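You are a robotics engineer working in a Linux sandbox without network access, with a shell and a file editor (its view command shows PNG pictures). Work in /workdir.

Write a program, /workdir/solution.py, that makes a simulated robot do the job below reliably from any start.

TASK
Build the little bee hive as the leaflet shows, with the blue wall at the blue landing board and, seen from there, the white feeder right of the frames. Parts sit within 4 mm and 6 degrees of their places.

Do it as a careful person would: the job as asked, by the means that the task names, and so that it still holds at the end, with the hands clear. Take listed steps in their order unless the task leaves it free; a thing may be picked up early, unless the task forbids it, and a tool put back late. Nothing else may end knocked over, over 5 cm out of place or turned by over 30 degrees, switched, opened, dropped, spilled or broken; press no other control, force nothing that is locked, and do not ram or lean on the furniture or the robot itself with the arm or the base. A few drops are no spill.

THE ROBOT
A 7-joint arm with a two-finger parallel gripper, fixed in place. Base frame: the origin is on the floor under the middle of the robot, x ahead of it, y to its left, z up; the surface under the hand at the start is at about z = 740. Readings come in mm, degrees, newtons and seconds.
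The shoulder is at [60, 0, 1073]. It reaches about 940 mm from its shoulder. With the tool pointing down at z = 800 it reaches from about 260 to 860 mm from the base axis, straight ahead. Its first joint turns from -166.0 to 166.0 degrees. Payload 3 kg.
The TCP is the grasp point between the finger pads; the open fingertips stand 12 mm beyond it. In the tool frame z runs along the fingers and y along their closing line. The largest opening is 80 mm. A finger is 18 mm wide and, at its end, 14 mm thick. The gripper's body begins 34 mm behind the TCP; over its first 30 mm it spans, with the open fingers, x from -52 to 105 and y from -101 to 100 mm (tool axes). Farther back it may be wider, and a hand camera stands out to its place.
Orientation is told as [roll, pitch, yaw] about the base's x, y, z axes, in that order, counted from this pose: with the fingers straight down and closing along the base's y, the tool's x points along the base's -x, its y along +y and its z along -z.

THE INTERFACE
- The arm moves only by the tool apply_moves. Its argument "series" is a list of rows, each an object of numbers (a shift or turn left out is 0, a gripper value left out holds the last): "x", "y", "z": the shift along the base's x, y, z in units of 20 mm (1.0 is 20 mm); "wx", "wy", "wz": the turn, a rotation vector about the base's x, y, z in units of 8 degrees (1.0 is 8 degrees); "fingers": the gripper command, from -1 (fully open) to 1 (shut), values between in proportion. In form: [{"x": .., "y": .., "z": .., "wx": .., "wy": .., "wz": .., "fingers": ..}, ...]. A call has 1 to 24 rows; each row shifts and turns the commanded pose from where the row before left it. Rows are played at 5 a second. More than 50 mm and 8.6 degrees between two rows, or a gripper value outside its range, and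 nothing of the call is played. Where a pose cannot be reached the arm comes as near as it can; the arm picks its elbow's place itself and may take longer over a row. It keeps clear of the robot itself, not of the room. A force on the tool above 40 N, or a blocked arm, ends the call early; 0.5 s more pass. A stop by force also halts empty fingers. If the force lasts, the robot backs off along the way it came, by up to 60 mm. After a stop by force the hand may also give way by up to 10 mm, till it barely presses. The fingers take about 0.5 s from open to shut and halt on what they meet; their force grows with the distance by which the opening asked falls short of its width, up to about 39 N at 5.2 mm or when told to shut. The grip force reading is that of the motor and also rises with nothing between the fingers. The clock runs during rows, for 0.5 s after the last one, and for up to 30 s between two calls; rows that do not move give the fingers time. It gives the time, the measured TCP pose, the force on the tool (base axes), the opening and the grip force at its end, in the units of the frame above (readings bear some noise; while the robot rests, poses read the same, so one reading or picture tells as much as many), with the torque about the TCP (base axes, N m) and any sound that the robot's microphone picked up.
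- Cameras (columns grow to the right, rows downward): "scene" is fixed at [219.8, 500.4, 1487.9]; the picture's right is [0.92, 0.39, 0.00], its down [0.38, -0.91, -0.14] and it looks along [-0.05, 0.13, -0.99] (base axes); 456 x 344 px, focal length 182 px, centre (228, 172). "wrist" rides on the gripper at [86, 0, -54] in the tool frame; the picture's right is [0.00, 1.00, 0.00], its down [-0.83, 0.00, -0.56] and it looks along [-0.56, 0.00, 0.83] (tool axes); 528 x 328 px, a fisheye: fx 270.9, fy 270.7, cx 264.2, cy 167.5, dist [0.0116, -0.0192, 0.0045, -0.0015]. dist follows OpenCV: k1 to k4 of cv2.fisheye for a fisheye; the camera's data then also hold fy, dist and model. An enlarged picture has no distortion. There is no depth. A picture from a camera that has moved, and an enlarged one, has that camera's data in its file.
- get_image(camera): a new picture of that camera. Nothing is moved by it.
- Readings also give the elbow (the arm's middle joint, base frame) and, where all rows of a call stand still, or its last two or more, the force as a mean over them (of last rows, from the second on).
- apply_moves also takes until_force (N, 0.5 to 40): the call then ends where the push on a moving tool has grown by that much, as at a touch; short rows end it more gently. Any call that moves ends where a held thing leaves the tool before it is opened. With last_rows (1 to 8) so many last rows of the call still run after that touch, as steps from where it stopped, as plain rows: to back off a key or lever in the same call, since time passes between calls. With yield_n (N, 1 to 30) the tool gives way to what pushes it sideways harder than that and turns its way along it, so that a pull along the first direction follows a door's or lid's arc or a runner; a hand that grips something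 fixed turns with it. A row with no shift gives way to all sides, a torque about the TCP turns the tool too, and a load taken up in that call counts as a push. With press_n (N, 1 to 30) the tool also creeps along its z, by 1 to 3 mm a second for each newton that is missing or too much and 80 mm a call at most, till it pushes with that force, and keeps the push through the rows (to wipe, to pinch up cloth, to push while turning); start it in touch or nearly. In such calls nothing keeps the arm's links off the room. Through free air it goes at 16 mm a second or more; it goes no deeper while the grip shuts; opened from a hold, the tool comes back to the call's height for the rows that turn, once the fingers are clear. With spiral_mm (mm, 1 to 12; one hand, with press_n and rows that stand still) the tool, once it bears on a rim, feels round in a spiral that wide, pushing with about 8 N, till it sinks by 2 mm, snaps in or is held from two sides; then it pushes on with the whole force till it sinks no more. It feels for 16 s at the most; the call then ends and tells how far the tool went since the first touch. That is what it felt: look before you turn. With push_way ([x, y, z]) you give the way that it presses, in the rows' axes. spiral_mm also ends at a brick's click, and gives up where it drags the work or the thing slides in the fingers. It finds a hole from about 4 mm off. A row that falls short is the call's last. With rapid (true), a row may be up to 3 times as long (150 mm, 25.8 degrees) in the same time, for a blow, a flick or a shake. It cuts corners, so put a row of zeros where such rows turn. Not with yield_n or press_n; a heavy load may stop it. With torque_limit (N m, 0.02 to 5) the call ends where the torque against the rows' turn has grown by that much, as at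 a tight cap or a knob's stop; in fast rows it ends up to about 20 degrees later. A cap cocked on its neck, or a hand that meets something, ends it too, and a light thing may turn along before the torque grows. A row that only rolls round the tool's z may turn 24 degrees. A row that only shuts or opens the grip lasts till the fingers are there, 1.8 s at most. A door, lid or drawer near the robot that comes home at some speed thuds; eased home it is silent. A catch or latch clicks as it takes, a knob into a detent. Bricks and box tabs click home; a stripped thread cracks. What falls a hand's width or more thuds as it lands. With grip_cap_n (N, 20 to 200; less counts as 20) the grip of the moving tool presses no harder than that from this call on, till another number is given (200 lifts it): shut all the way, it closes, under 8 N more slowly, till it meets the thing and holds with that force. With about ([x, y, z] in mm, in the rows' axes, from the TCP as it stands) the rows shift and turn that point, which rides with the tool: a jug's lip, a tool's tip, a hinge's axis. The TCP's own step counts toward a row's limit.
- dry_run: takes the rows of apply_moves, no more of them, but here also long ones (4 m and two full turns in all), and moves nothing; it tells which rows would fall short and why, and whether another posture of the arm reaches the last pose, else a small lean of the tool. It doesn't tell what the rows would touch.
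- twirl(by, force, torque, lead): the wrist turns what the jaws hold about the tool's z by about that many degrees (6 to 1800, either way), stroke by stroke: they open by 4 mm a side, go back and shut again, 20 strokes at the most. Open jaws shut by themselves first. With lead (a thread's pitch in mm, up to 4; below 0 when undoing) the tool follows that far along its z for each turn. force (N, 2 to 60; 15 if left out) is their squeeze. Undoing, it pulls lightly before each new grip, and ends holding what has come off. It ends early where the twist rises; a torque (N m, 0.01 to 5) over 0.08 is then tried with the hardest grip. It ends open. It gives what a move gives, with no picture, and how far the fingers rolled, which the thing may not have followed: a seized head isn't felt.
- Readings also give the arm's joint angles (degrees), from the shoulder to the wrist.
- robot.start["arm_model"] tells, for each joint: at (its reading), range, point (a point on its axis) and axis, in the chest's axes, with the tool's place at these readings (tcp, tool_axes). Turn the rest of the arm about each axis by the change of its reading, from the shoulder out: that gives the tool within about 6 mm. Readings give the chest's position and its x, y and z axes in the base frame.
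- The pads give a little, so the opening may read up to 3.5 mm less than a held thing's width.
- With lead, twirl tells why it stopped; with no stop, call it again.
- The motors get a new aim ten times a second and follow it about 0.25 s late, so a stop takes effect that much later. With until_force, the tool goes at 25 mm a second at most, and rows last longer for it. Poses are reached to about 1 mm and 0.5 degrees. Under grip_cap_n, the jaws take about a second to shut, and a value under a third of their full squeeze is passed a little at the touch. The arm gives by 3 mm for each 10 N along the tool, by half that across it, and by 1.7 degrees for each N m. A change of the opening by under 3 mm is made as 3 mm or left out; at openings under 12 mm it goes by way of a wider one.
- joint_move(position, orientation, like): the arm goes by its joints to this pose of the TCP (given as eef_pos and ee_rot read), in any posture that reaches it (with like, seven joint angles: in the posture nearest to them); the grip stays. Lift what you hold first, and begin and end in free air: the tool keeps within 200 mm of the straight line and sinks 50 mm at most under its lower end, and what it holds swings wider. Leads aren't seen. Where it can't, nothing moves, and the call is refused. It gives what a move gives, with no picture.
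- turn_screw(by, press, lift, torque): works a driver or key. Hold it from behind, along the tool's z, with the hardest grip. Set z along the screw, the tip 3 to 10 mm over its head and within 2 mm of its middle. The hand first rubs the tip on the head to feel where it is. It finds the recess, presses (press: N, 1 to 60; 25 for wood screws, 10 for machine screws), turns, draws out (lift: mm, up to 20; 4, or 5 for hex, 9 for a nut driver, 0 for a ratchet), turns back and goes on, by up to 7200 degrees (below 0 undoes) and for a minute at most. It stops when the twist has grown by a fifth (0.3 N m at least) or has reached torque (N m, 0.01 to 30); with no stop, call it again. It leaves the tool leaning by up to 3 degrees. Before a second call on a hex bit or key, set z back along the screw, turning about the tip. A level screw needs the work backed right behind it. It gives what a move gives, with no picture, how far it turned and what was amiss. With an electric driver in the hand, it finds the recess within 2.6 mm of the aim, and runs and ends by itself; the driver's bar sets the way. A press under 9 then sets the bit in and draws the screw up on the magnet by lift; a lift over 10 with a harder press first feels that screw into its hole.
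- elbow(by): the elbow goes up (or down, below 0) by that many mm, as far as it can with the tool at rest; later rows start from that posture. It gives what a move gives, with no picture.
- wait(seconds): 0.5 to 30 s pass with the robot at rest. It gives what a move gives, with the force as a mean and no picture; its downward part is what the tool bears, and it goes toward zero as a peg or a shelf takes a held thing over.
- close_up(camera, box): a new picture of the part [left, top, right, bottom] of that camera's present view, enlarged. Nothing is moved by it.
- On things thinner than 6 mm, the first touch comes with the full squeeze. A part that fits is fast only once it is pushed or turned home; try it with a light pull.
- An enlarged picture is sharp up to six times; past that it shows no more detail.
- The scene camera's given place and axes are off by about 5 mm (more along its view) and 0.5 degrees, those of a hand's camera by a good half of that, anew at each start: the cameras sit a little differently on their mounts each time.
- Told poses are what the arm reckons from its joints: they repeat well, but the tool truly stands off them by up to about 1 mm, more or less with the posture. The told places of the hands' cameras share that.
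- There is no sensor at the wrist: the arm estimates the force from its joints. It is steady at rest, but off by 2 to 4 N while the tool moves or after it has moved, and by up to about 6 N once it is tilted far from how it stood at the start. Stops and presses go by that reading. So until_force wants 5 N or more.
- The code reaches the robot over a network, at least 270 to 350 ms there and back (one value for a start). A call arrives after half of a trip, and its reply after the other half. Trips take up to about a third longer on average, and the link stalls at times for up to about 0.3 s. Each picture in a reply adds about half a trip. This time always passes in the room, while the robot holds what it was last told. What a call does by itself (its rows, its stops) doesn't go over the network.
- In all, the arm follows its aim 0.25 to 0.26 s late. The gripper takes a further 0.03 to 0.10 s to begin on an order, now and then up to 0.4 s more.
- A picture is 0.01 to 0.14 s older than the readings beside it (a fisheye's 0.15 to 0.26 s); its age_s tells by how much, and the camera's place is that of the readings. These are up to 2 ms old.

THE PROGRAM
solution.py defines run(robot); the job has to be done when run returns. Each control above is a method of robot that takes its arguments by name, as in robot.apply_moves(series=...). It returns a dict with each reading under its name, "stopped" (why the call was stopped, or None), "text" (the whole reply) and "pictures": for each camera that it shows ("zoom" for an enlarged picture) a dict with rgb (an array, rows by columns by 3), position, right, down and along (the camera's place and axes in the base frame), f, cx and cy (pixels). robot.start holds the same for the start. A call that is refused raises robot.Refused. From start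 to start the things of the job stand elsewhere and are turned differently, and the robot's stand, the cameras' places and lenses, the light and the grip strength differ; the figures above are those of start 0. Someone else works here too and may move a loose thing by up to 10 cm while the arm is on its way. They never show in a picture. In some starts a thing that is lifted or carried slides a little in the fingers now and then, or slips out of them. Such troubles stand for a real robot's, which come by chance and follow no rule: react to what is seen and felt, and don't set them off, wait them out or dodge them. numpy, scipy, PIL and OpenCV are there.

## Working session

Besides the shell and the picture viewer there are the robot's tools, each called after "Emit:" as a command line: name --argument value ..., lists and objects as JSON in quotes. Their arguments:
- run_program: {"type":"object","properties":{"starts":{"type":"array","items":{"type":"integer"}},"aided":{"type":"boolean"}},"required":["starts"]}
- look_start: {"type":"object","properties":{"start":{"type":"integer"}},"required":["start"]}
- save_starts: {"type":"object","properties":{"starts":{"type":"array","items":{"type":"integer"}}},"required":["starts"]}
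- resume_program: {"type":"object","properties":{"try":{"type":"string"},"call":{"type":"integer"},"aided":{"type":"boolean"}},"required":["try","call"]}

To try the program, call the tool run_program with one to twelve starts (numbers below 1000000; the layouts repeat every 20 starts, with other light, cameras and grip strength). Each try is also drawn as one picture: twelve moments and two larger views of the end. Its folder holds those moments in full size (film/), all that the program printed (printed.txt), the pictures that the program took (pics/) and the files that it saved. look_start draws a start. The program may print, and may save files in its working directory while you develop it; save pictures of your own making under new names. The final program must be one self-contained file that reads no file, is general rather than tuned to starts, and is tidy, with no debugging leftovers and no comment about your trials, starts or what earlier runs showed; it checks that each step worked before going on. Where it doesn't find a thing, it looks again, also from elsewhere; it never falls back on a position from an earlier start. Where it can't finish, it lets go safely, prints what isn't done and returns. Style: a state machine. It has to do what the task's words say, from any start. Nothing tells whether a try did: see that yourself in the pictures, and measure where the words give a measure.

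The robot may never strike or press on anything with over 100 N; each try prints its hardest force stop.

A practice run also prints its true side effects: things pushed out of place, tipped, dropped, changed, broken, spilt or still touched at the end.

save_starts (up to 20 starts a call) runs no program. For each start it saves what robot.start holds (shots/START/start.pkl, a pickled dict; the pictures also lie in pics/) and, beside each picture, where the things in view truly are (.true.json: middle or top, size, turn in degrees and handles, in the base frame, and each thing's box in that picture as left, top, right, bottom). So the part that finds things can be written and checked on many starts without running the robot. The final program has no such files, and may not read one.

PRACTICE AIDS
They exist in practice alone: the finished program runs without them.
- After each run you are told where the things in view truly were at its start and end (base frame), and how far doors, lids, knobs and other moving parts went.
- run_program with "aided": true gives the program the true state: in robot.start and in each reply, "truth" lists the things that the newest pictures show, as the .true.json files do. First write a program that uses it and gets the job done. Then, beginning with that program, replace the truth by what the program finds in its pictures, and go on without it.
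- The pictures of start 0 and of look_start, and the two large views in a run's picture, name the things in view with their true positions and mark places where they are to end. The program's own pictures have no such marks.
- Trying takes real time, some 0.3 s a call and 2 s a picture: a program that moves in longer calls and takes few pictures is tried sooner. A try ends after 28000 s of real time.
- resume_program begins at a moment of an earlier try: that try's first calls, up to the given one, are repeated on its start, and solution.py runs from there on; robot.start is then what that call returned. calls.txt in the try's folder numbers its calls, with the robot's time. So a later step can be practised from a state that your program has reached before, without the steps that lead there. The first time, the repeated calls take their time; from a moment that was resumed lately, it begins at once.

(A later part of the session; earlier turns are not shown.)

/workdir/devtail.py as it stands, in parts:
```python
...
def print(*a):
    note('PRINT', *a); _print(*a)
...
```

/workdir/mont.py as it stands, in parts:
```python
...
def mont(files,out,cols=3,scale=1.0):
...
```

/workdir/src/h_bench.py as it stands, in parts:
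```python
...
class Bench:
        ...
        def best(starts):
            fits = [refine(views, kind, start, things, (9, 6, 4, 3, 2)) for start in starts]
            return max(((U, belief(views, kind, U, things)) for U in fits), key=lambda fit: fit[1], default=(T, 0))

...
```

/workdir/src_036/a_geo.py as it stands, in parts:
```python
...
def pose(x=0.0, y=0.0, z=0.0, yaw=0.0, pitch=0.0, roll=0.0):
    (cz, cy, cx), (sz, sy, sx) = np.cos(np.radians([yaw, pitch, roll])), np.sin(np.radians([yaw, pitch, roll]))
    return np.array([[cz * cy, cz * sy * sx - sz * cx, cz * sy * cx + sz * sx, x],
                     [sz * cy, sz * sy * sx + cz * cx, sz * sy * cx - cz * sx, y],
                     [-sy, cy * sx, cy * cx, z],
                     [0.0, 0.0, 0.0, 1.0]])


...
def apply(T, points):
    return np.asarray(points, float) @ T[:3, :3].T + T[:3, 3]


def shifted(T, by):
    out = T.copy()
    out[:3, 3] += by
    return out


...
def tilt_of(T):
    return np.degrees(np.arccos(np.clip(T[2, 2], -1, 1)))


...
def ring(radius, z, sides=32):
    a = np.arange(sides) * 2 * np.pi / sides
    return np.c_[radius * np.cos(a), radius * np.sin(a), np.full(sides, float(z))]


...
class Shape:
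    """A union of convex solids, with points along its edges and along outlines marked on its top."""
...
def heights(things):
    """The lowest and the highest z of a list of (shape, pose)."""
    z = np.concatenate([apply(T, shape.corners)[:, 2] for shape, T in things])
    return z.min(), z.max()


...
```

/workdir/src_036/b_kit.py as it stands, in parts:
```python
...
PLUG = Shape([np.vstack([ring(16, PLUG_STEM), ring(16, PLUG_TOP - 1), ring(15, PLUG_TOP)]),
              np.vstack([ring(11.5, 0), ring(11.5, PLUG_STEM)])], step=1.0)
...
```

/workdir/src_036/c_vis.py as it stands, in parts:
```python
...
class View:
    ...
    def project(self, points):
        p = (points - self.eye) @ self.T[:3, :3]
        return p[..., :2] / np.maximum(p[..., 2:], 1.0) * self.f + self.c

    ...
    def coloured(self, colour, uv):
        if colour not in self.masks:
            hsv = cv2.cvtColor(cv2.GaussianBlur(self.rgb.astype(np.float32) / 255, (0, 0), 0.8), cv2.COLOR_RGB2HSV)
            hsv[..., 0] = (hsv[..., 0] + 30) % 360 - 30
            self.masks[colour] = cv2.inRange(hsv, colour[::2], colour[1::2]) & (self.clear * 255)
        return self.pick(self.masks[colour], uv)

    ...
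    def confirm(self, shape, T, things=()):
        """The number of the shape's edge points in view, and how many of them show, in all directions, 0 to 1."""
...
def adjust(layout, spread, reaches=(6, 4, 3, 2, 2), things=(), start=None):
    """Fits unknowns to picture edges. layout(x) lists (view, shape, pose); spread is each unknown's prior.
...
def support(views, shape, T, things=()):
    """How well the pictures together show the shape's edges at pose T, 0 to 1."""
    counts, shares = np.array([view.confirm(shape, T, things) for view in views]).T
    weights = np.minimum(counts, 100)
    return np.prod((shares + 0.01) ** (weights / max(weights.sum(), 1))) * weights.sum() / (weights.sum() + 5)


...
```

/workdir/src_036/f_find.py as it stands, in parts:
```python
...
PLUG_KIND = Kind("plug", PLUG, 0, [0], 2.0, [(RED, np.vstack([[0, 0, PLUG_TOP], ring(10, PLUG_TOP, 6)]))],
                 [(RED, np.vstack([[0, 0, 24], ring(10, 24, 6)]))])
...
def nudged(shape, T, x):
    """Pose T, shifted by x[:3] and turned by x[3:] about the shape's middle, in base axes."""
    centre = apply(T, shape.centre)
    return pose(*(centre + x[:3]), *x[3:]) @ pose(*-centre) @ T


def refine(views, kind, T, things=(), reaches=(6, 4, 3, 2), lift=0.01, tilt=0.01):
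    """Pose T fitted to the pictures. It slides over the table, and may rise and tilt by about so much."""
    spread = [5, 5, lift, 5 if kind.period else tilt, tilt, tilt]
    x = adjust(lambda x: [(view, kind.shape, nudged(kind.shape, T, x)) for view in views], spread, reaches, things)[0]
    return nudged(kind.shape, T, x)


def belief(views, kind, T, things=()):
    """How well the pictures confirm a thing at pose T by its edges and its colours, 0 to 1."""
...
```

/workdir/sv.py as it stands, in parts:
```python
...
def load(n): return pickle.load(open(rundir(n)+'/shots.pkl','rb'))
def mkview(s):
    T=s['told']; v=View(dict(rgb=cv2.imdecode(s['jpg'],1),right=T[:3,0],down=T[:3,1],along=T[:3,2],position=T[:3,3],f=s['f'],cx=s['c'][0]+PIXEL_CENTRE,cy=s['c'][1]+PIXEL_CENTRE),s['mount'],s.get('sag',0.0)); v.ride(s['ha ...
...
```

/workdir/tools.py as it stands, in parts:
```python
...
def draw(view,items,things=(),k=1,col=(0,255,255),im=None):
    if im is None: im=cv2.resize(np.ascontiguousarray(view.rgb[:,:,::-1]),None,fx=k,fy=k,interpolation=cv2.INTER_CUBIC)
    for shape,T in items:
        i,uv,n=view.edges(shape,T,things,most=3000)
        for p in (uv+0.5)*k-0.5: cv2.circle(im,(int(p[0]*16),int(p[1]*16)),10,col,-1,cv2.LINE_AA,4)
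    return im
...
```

```bash
cd /workdir && grep -E " (plan|seek|PRINT|dropped|banned|examined)" runs/042_*/notes.txt | cut -c1-120
```

```text
142 plan plug build 2.83 0.79 [0.,0.,27.] 52. 0.
160 PRINT would build 1. t160
163 PRINT plug: the arm was stopped: stopped in row 4: the held thing left the tool; the commanded pose is now the measu
163 dropped from [504.28,317.87,837.27] rest [503.74,318.31,740.]
179 seek 0.55 [529.39,316.88,737.16] -119.61 38.39
179 plan plug build 2.11 0.77 [0.,0.,27.] 52. 0.
209 PRINT would build 2. t209
232 PRINT tossed at tilt 106.98
250 seek 0.34 [560.53,365.91,759.51] -52.81 106.12
274 seek 0.42 [559.84,367.52,760.69] -49.96 107.65
300 seek 0.07 [539.38,323.44,806.1] 170.29 106.04
316 seek 0.33 [553.24,361.72,770.31] -44.8 154.23
346 seek 0. [539.57,322.72,814.21] 167.2 108.57
364 seek 0.21 [122.61,704.83,774.36] -170.77 73.05
391 seek 0.2 [557.11,375.14,751.53] -37.82 83.74
425 seek 0. [540.57,321.09,806.93] 170.92 106.98
444 seek 0.52 [551.38,358.18,770.] 175.74 180.
444 PRINT plug: the hive is not where it was
470 seek 0.3 [560.59,367.48,758.14] -45.91 102.91
495 seek 0.42 [560.1,368.5,759.43] -49.09 104.94
520 seek 0.17 [551.19,358.89,770.] -94.84 180.
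535 seek 0.39 [551.74,357.9,770.] -171.16 180.
563 seek 0.3 [551.74,358.48,770.] -131.3 180.
581 seek 0.17 [119.22,705.02,772.99] -167.31 72.75
608 seek 0.2 [557.33,374.79,750.96] -37.57 82.92
642 seek 0. [551.38,358.18,770.] -179.92 180.
661 seek 0.48 [551.42,358.51,770.] 175.57 180.
661 PRINT plug: it is not to be seen
702 PRINT plug: it is not to be seen
730 PRINT plug: it is not to be seen
757 PRINT plug: it is not to be seen
783 PRINT plug: it is not to be seen
810 PRINT plug: it is not to be seen
839 PRINT plug: it is not to be seen
867 PRINT plug: it is not to be seen
895 PRINT plug: it is not to be seen
923 PRINT plug: it is not to be seen
950 PRINT plug: it is not to be seen
980 PRINT plug: it is not to be seen
1008 PRINT plug: it is not to be seen
1036 PRINT plug: it is not to be seen
1063 PRINT plug: it is not to be seen
1090 PRINT plug: it is not to be seen
1116 PRINT plug: it is not to be seen
1116 PRINT Not done: plug
```

```bash
cd /workdir && cat > t80.py <<'EOF'
from sv import *
S=load('042'); idx=[i for i,s in enumerate(S) if s['name']=='search']; print(idx[:12])
def crop(v,T,shape,k=4,n=45):
    c=v.project(apply(T,shape.centre)).astype(int); im=cv2.resize(np.ascontiguousarray(v.rgb[:,:,::-1]),None,fx=k,fy=k,interpolation=cv2.INTER_CUBIC)
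    a=np.pad(im,((n*k,n*k),(n*k,n*k),(0,0))); b=np.pad(draw(v,[(shape,T)],[],k),((n*k,n*k),(n*k,n*k),(0,0)))
    return [x[c[1]*k:(c[1]+2*n)*k,c[0]*k:(c[0]+2*n)*k] for x in (a,b)]
if __name__=='__main__':
    T=pose(551.4,358.3,770,0,0,180); V=[mkview(S[i]) for i in idx[4:8]]; T=refine(V,PLUG_KIND,T)
    print(T[:3,3],belief(V,PLUG_KIND,T),[v.confirm(PLUG,T) for v in V])
    for v in V: print([v.coloured(c,v.project(apply(T,p)))*1 for c,p in PLUG_KIND.body+PLUG_KIND.spots])
    A=[crop(v,T,PLUG) for v in V]; U=pose(529.4,316.9,740); V0=[mkview(S[i]) for i in idx[:4]]; A0=[crop(v,U,PLUG) for v in V0]
    mont([a[0] for a in A]+[a[1] for a in A]+[a[0] for a in A0],'pics/m.png',4,0.85)
EOF
python t80.py
```

```text
[2, 3, 4, 5, 8, 9, 10, 11, 12, 13, 14, 15]
[551.58 358.2  770.  ] 0.31693433228397255 [(230, np.float64(0.8805177683920897)), (176, np.float64(0.8100632242292899)), (237, np.float64(0.898939770590737)), (237, np.float64(0.919537766599584))]
[array([0, 0, 0, 1, 0, 0, 0]), array([0, 0, 0, 1, 1, 0, 0])]
[array([0, 0, 0, 0, 0, 0, 0]), array([0, 0, 0, 1, 0, 0, 0])]
[array([0, 0, 1, 1, 0, 0, 0]), array([0, 1, 1, 1, 1, 0, 0])]
[array([0, 0, 1, 1, 1, 0, 0]), array([0, 0, 1, 1, 1, 0, 0])]
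```

View /workdir/pics/m.png

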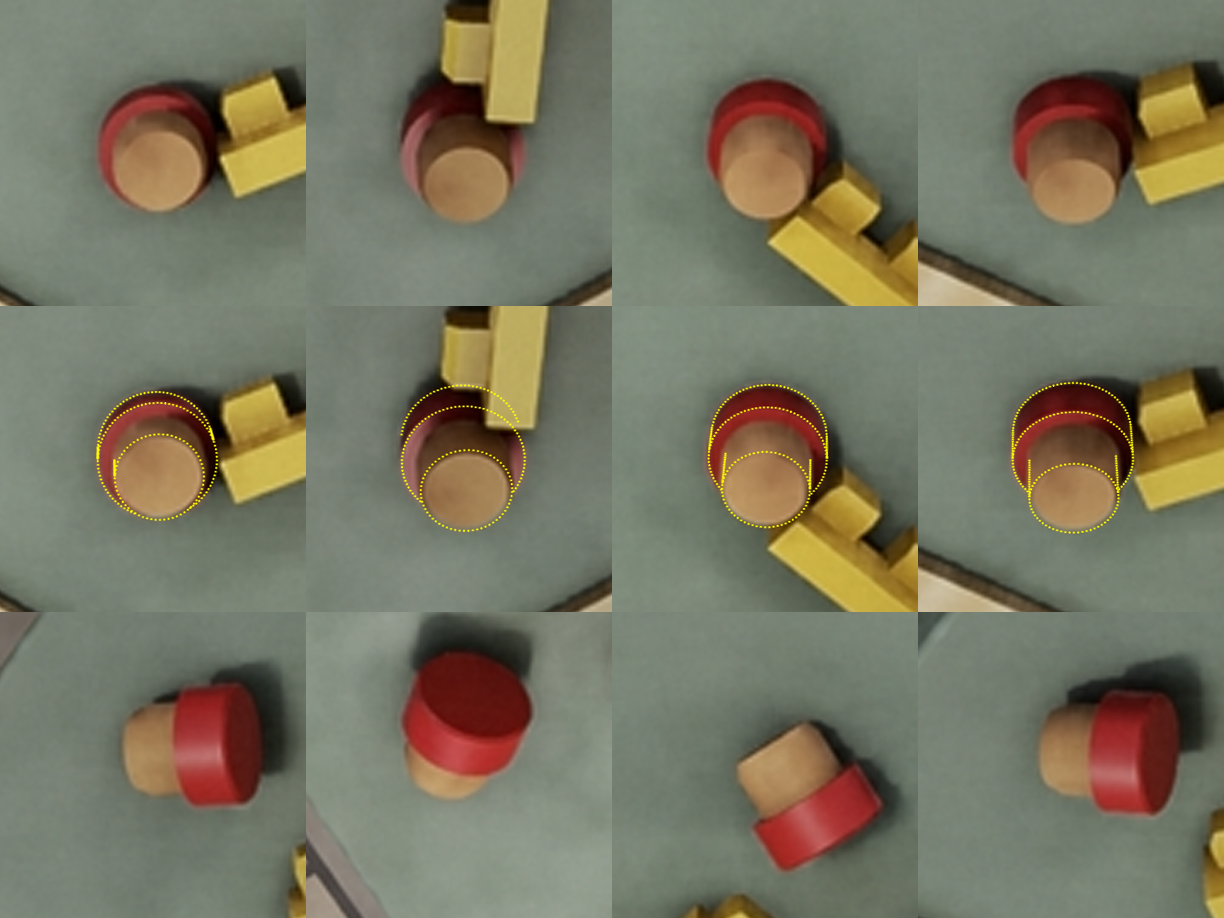

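```bash
cd /workdir && cat > t81.py <<'EOF'
from t80 import *
V=[mkview(S[i]) for i in idx[4:8]]; V0=[mkview(S[i]) for i in idx[:4]]
def mk(r1,r0,zc): return Shape([np.vstack([ring(16,16),ring(16,29),ring(15,30)]),np.vstack([ring(r0,0),ring(r1,zc),ring(r1,16)])],step=1.0)
def fitl(sh,views,T):
    x,s,_=adjust(lambda x:[(v,sh,nudged(sh,T,x)) for v in views],[5,5,5,10,10,10],(8,6,4,3,2,2)); U=nudged(sh,T,x); return support(views,sh,U),U
sh=mk(12,10.5,5); best=max((fitl(sh,V0,shifted(pose(529.4,316.9,752,a)@pose(roll=t),[0,0,0])) for a in range(0,360,30) for t in (50,75)),key=lambda f:f[0]); L=best[1]; print(best[0],apply(L,sh.centre),tilt_of(L))
for r1 in (11.5,12,12.5):
  for r0 in (9.5,10.3,11):
    for zc in (3,5,8):
        sh=mk(r1,r0,zc); a,U=fitl(sh,V0,L); b,W=fitl(sh,V,pose(551.5,358.2,770,0,0,180))
        print(r1,r0,zc,f'{a:.2f} {b:.2f} t{tilt_of(U):.0f} low{heights([(sh,U)])[0]-740:.1f} {heights([(sh,W)])[0]-740:.1f}',end=' | ')
    print()
sh=mk(12,10.3,5); L=fitl(sh,V0,L)[1]; W=fitl(sh,V,pose(551.5,358.2,770,0,0,180))[1]; pickle.dump((L,W),open('plug.pkl','wb'))
mont([crop(v,L,sh,6,30)[1] for v in V0]+[crop(v,W,sh,6,30)[1] for v in V],'pics/m.png',4,0.85)
for vs,T in ((V0,L),(V,W)):
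  for v in vs:
    hsv=cv2.cvtColor(v.rgb.astype(np.float32)/255,cv2.COLOR_RGB2HSV); u=v.project(apply(T,[0,0,4])).astype(int); print(hsv[u[1],u[0]],end='')
EOF
python t81.py
```

```text
[2, 3, 4, 5, 8, 9, 10, 11, 12, 13, 14, 15]
0.90182938707152 [519.58 321.15 754.81] 72.576685251605
11.5 9.5 3 0.83 0.74 t73 low-0.0 0.1 | 11.5 9.5 5 0.86 0.75 t73 low-0.1 -0.3 | 11.5 9.5 8 0.83 0.72 t72 low-0.0 -0.3 | 
11.5 10.3 3 0.88 0.88 t73 low-0.1 0.0 | 11.5 10.3 5 0.87 0.87 t73 low-0.2 -0.0 | 11.5 10.3 8 0.87 0.86 t73 low-0.1 0.0 | 
11.5 11 3 0.89 0.88 t72 low-0.4 -0.5 | 11.5 11 5 0.87 0.88 t72 low-0.4 -0.5 | 11.5 11 8 0.87 0.88 t72 low-0.4 -0.5 | 
12 9.5 3 0.83 0.74 t73 low-0.0 -0.3 | 12 9.5 5 0.84 0.73 t73 low-0.0 -0.3 | 12 9.5 8 0.88 0.74 t73 low-0.0 -0.4 | 
12 10.3 3 0.84 0.81 t73 low-0.2 -0.2 | 12 10.3 5 0.90 0.87 t73 low-0.2 -0.0 | 12 10.3 8 0.90 0.86 t73 low-0.1 -0.0 | 
12 11 3 0.90 0.88 t72 low-0.4 -0.5 | 12 11 5 0.90 0.88 t72 low-0.4 -0.5 | 12 11 8 0.90 0.88 t72 low-0.4 -0.5 | 
12.5 9.5 3 0.84 0.75 t73 low-0.8 -0.5 | 12.5 9.5 5 0.83 0.74 t73 low-0.1 -0.4 | 12.5 9.5 8 0.88 0.74 t73 low-0.1 -0.5 | 
12.5 10.3 3 0.85 0.82 t73 low-0.7 -0.3 | 12.5 10.3 5 0.89 0.87 t73 low-0.2 -0.1 | 12.5 10.3 8 0.90 0.86 t73 low-0.2 -0.2 | 
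12.5 11 3 0.85 0.82 t72 low-0.9 -0.8 | 12.5 11 5 0.89 0.88 t72 low-0.5 -0.6 | 12.5 11 8 0.90 0.88 t72 low-0.4 -0.6 | 
[34.18  0.47  0.65][359.5    0.63   0.75][34.39  0.45  0.71][31.85  0.52  0.62][30.35  0.5   0.66][33.    0.49  0.64][30.    0.52  0.65][31.08  0.51  0.64]
```

View /workdir/pics/m.png

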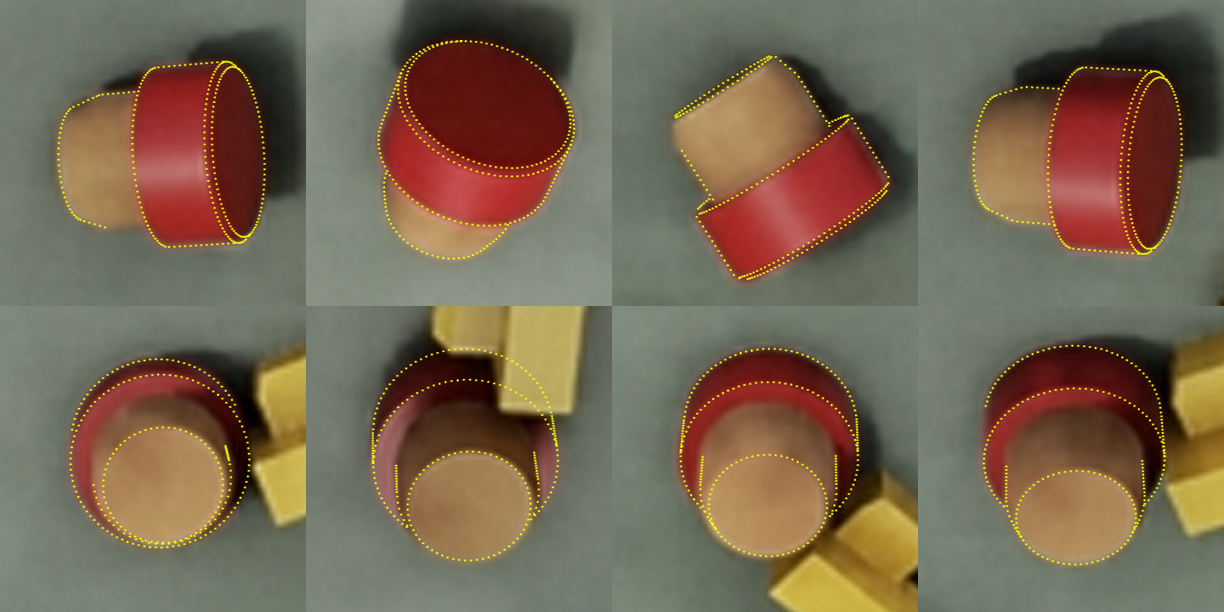

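```bash
cd /workdir && cp final_036.py solution.py && ls && wc -l src/*.py && diff -r src src_036 | head -150
```

```text
cases.pkl
cv.py
data.py
dev.py
devtail.py
dv.py
e1.py
e2.py
e3.py
e4.py
e5.py
e6.py
e7.py
ed.py
extra.pkl
feat.pkl
feat.py
fin.py
final.py
final_036.py
inhand.pkl
inhand2.pkl
keep.py
kin.py
mc0.txt
mc1.txt
mc_block.pkl
mc_last.pkl
mc_plug.pkl
mc_post0.pkl
mc_post1.pkl
mcb.txt
mk.sh
mkset.py
mont.py
nt.sh
o1.txt
o2.txt
old_d_arm.py
pics
plug.pkl
pv.py
rs.py
runs
shots
show.py
snap.py
solution.py
src
src_036
start0
survey.py
survey.txt
survey2.py
sv.py
t1.py
t10.py
t11.py
t12.py
t13.py
t14.py
t15.py
t16.py
t17.py
t18.py
t2.py
t20.py
t21.py
t22.py
t23.py
t24.py
t25.py
t26.py
t27.py
t28.py
t29.py
t3.py
t30.py
t31.py
t32.py
t33.py
t34.py
t35.py
t36.py
t37.py
t38.py
t39.py
t4.py
t40.py
t41.py
t42.py
t43.py
t44.py
t5.py
t50.py
t51.py
t52.py
t53.py
t54.py
t55.py
t56.py
t57.py
t58.py
t59.py
t6.py
t60.py
t61.py
t62.py
t7.py
t70.py
t71.py
t72.py
t73.py
t74.py
t75.py
t76.py
t77.py
t78.py
t79.py
t8.py
t80.py
t81.py
t9.py
tools.py
x_drop.py
x_plug.py
x_topple.py
xs.sh
   163 src/a_geo.py
    86 src/b_kit.py
   220 src/c_vis.py
   120 src/d_arm.py
   120 src/e_move.py
   322 src/f_find.py
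   270 src/g_plan.py
   148 src/h_bench.py
   667 src/i_build.py
  2116 total
diff -r src/g_plan.py src_036/g_plan.py
36,37c36
<     post_handles = grips(POST, 26, [(abs(z - 52) / 18, 0, 0, z) for z in (8, 28, 52, 76, 97)], quarters,
<                          [side * pitch for pitch in (70, 90, 105, 120, 135, 145) for side in (-1, 1)], [3])
---
>     post_handles = grips(POST, 26, [(0, 0, 0, 52), (2, 0, 0, 20), (2, 0, 0, 88)], quarters, across + (115, -115), [3])
diff -r src/h_bench.py src_036/h_bench.py
138c138
<         places = places[self.ground.distance(places) < -kind.shape.radius / 3]
---
>         places = places[self.ground.distance(places) < -kind.shape.radius]
142,143c142,143
<                  - np.linalg.norm(places - part.T[:3, 3], axis=1) / 20 + np.minimum(-self.ground.distance(places), 40))
<         spread = list(apply(self.floor, lattice((0, -35), (-50, -20, MIDDLE), [BOARD]))) * (kind is POST_KIND)
---
>                  - np.linalg.norm(places - part.T[:3, 3], axis=1) / 20)
>         spread = [apply(self.floor, [0, MIDDLE, BOARD])] if kind is POST_KIND else []
diff -r src/i_build.py src_036/i_build.py
248c248
<                 or self.set_down_plan(part, planner)
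---
>                 or planner.set_down(step, part.T, self.seats, bench.berths(part, step.lies), part.banned)
250,259d249
< 
<     def set_down_plan(self, part, planner):
<         """A plan to set the part down elsewhere. The round plug, on its head, may be taken as turned any way."""
<         berths = self.bench.berths(part, self.step.lies)
<         for turn in [45] * 8 if part.kind is PLUG_KIND and tilt_of(part.T) > 150 else [0]:
<             part.T = part.T @ pose(yaw=turn)
<             plan = planner.set_down(self.step, part.T, self.seats, berths, part.banned)
<             if plan:
<                 return plan
<         return None
```

```bash
cd /workdir && cat src/b_kit.py
```

```text
# ---------------------------------------------------------------- the kit and the hand

TABLE = 740.0
PIXEL_CENTRE = 0.5
BOARD = 24.0                          # thickness of the floor board and of the low racks
WALL_HEIGHT = 105.0
FRONT, BACK, SIDE = -51.0, 81.0, 100.0   # lines of the posts on the floor board; the landing board is at -y
MIDDLE = (FRONT + BACK) / 2
NOTCHES = (-72.0, -36.0, 0.0, 36.0, 72.0)
RIM = BOARD + WALL_HEIGHT
LUG = 11.4                            # thickness of the lugs of frames and feeder
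CROWN_TOP = 22.0
PLUG_STEM, PLUG_TOP = 16.0, 30.0
RIDGE = 89.0
ROOF_SEAT = RIM - 10


def prism(outline, half, axis):
    """A convex outline, drawn out by half to both sides along x (axis 0) or y (axis 1)."""
    return np.array([np.insert(np.array(p, float), axis, side) for p in outline for side in (-half, half)])


def notched_wall(entrance):
    def tooth(a, b):
        top = a + 2.4 * (a > -93), b - 2.4 * (b < 93)
        return prism([(a, 93), (b, 93), (a, 100), (b, 100), (top[0], WALL_HEIGHT), (top[1], WALL_HEIGHT)], 4.5, 1)

    ends = [-93.4] + [x + side for x in NOTCHES for side in (-10.3, 10.3)] + [93.4]
    feet = [box(-93.4, -23.5, -4.5, 4.5, 0, 13), box(23.5, 93.4, -4.5, 4.5, 0, 13)] if entrance else []
    return Shape([slab(93.4, 4.5, 13 * entrance, 93), *feet, *(tooth(a, b) for a, b in zip(ends[::2], ends[1::2]))])


def tongue(side):
    return np.vstack([box(7 * side, 23 * side, 0, 8, 0, 12), box(7 * side, 20.8 * side, 8, 11, 0, 9.8)])


FLOOR = Shape([slab(118, 99, 0, BOARD)],
              [rectangle(x - 7, x + 7, y - 7, y + 7, BOARD) for x in (-SIDE, SIDE) for y in (FRONT, BACK)]
              + [rectangle(-75, 75, -99, -73, BOARD)])
POST = Shape([box(-6, 13, -6, 13, 0, 105), box(-13, -5, -13, -5, 0, 105), box(-13, -6, 5, 13, 0, 105),
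              box(5, 13, -13, -6, 0, 105), np.vstack([slab(6.6, 6.6, -15, 0), slab(4, 4, -18, -15)])], step=1.5)
END_WALL = Shape([np.vstack([slab(59.5, 4.5, 2.4, WALL_HEIGHT - 2.4), slab(57.4, 2.3, 0, WALL_HEIGHT)])], step=1.5)
BACK_WALL = notched_wall(False)
BLUE_WALL = notched_wall(True)
BLOCK = Shape([box(-28, 28, -12, 0, 7, 24), box(-28, -7, -12, 0, 0, 7), box(7, 28, -12, 0, 0, 7),
               tongue(-1), tongue(1)], step=1.0)
FRAME = Shape([slab(76, 10, -LUG, 0), slab(55, 7, -92, -LUG)], step=1.5)
FEEDER = Shape([slab(55, 13, -87.5, 0), slab(76, 10, -LUG, 0)], [rectangle(-52.5, 52.5, -10, 10, 0)], step=1.5)
CROWN = Shape([slab(113, 79, 0, 6.7), np.vstack([ring(21, 6.7), ring(21, CROWN_TOP)])], [ring(14, CROWN_TOP)])
PLUG = Shape([np.vstack([ring(16, PLUG_STEM), ring(16, PLUG_TOP - 1), ring(15, PLUG_TOP)]),
              np.vstack([ring(11.5, 0), ring(11.5, PLUG_STEM)])], step=1.0)
ROOF = Shape([prism([(0, 68), (0, 75), (side * 98, 29), (side * 98, 35.5)], 130, 0) for side in (-1, 1)]
             + [slab(130, 11, 68, RIDGE), prism([(-88, 0), (88, 0), (-88, 33), (88, 33), (0, 68)], 122.5, 0)])
TABLE_TOP = Shape([slab(2000, 2000, -50, 0)], step=2000), pose(z=TABLE)

# The hand's frame has its origin at the TCP, z back along the fingers, y along their closing line
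# and x away from the camera, so that its roll, pitch and yaw are those of the readings.
HAND = Shape([np.vstack([slab(17, 100, 36, 36), slab(22, 104, 48, 48), slab(32, 104, 112, 112)]),
              box(28, 52, -18, 18, 52, 92),
              prism([(-98, 50), (-112, 69), (-92, 86), (-77, 66)], 14, 1),
              prism([(-82, 70), (-90, 82), (-28, 112), (-28, 98)], 7, 1),
              np.vstack([ring(46, 105, 8), ring(85, 125, 8), ring(85, 165, 8)])], step=8.0)
FINGER = Shape([box(-9, 9, 0, 14, -12, 11),
                np.vstack([box(-9, 9, 5, 14, 9, 9), box(-10.5, 10.5, 14, 27, 30, 40)])], step=3.0)


def fingers(hand, gap):
    return [(FINGER, hand @ pose(yaw=side) @ pose(y=gap / 2)) for side in (0, 180)]


def outfit(hand, gap, load=()):
    """The hand, its fingers and its load, which is a list of (shape, pose in the hand)."""
    return [(HAND, hand), *fingers(hand, gap), *((shape, hand @ T) for shape, T in load)]


def clearance(group, others, enough=40.0):
    """The least distance between two lists of (shape, pose), or enough if it is more."""
    least = enough
    for a, A in group:
        for b, B in others:
            T = inv(B) @ A
            if np.linalg.norm(apply(T, a.centre) - b.centre) - a.radius - b.radius < least:
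                least = min(least, b.gap_to(apply(T, a.points), least), a.gap_to(apply(inv(T), b.points), least))
    return least
```

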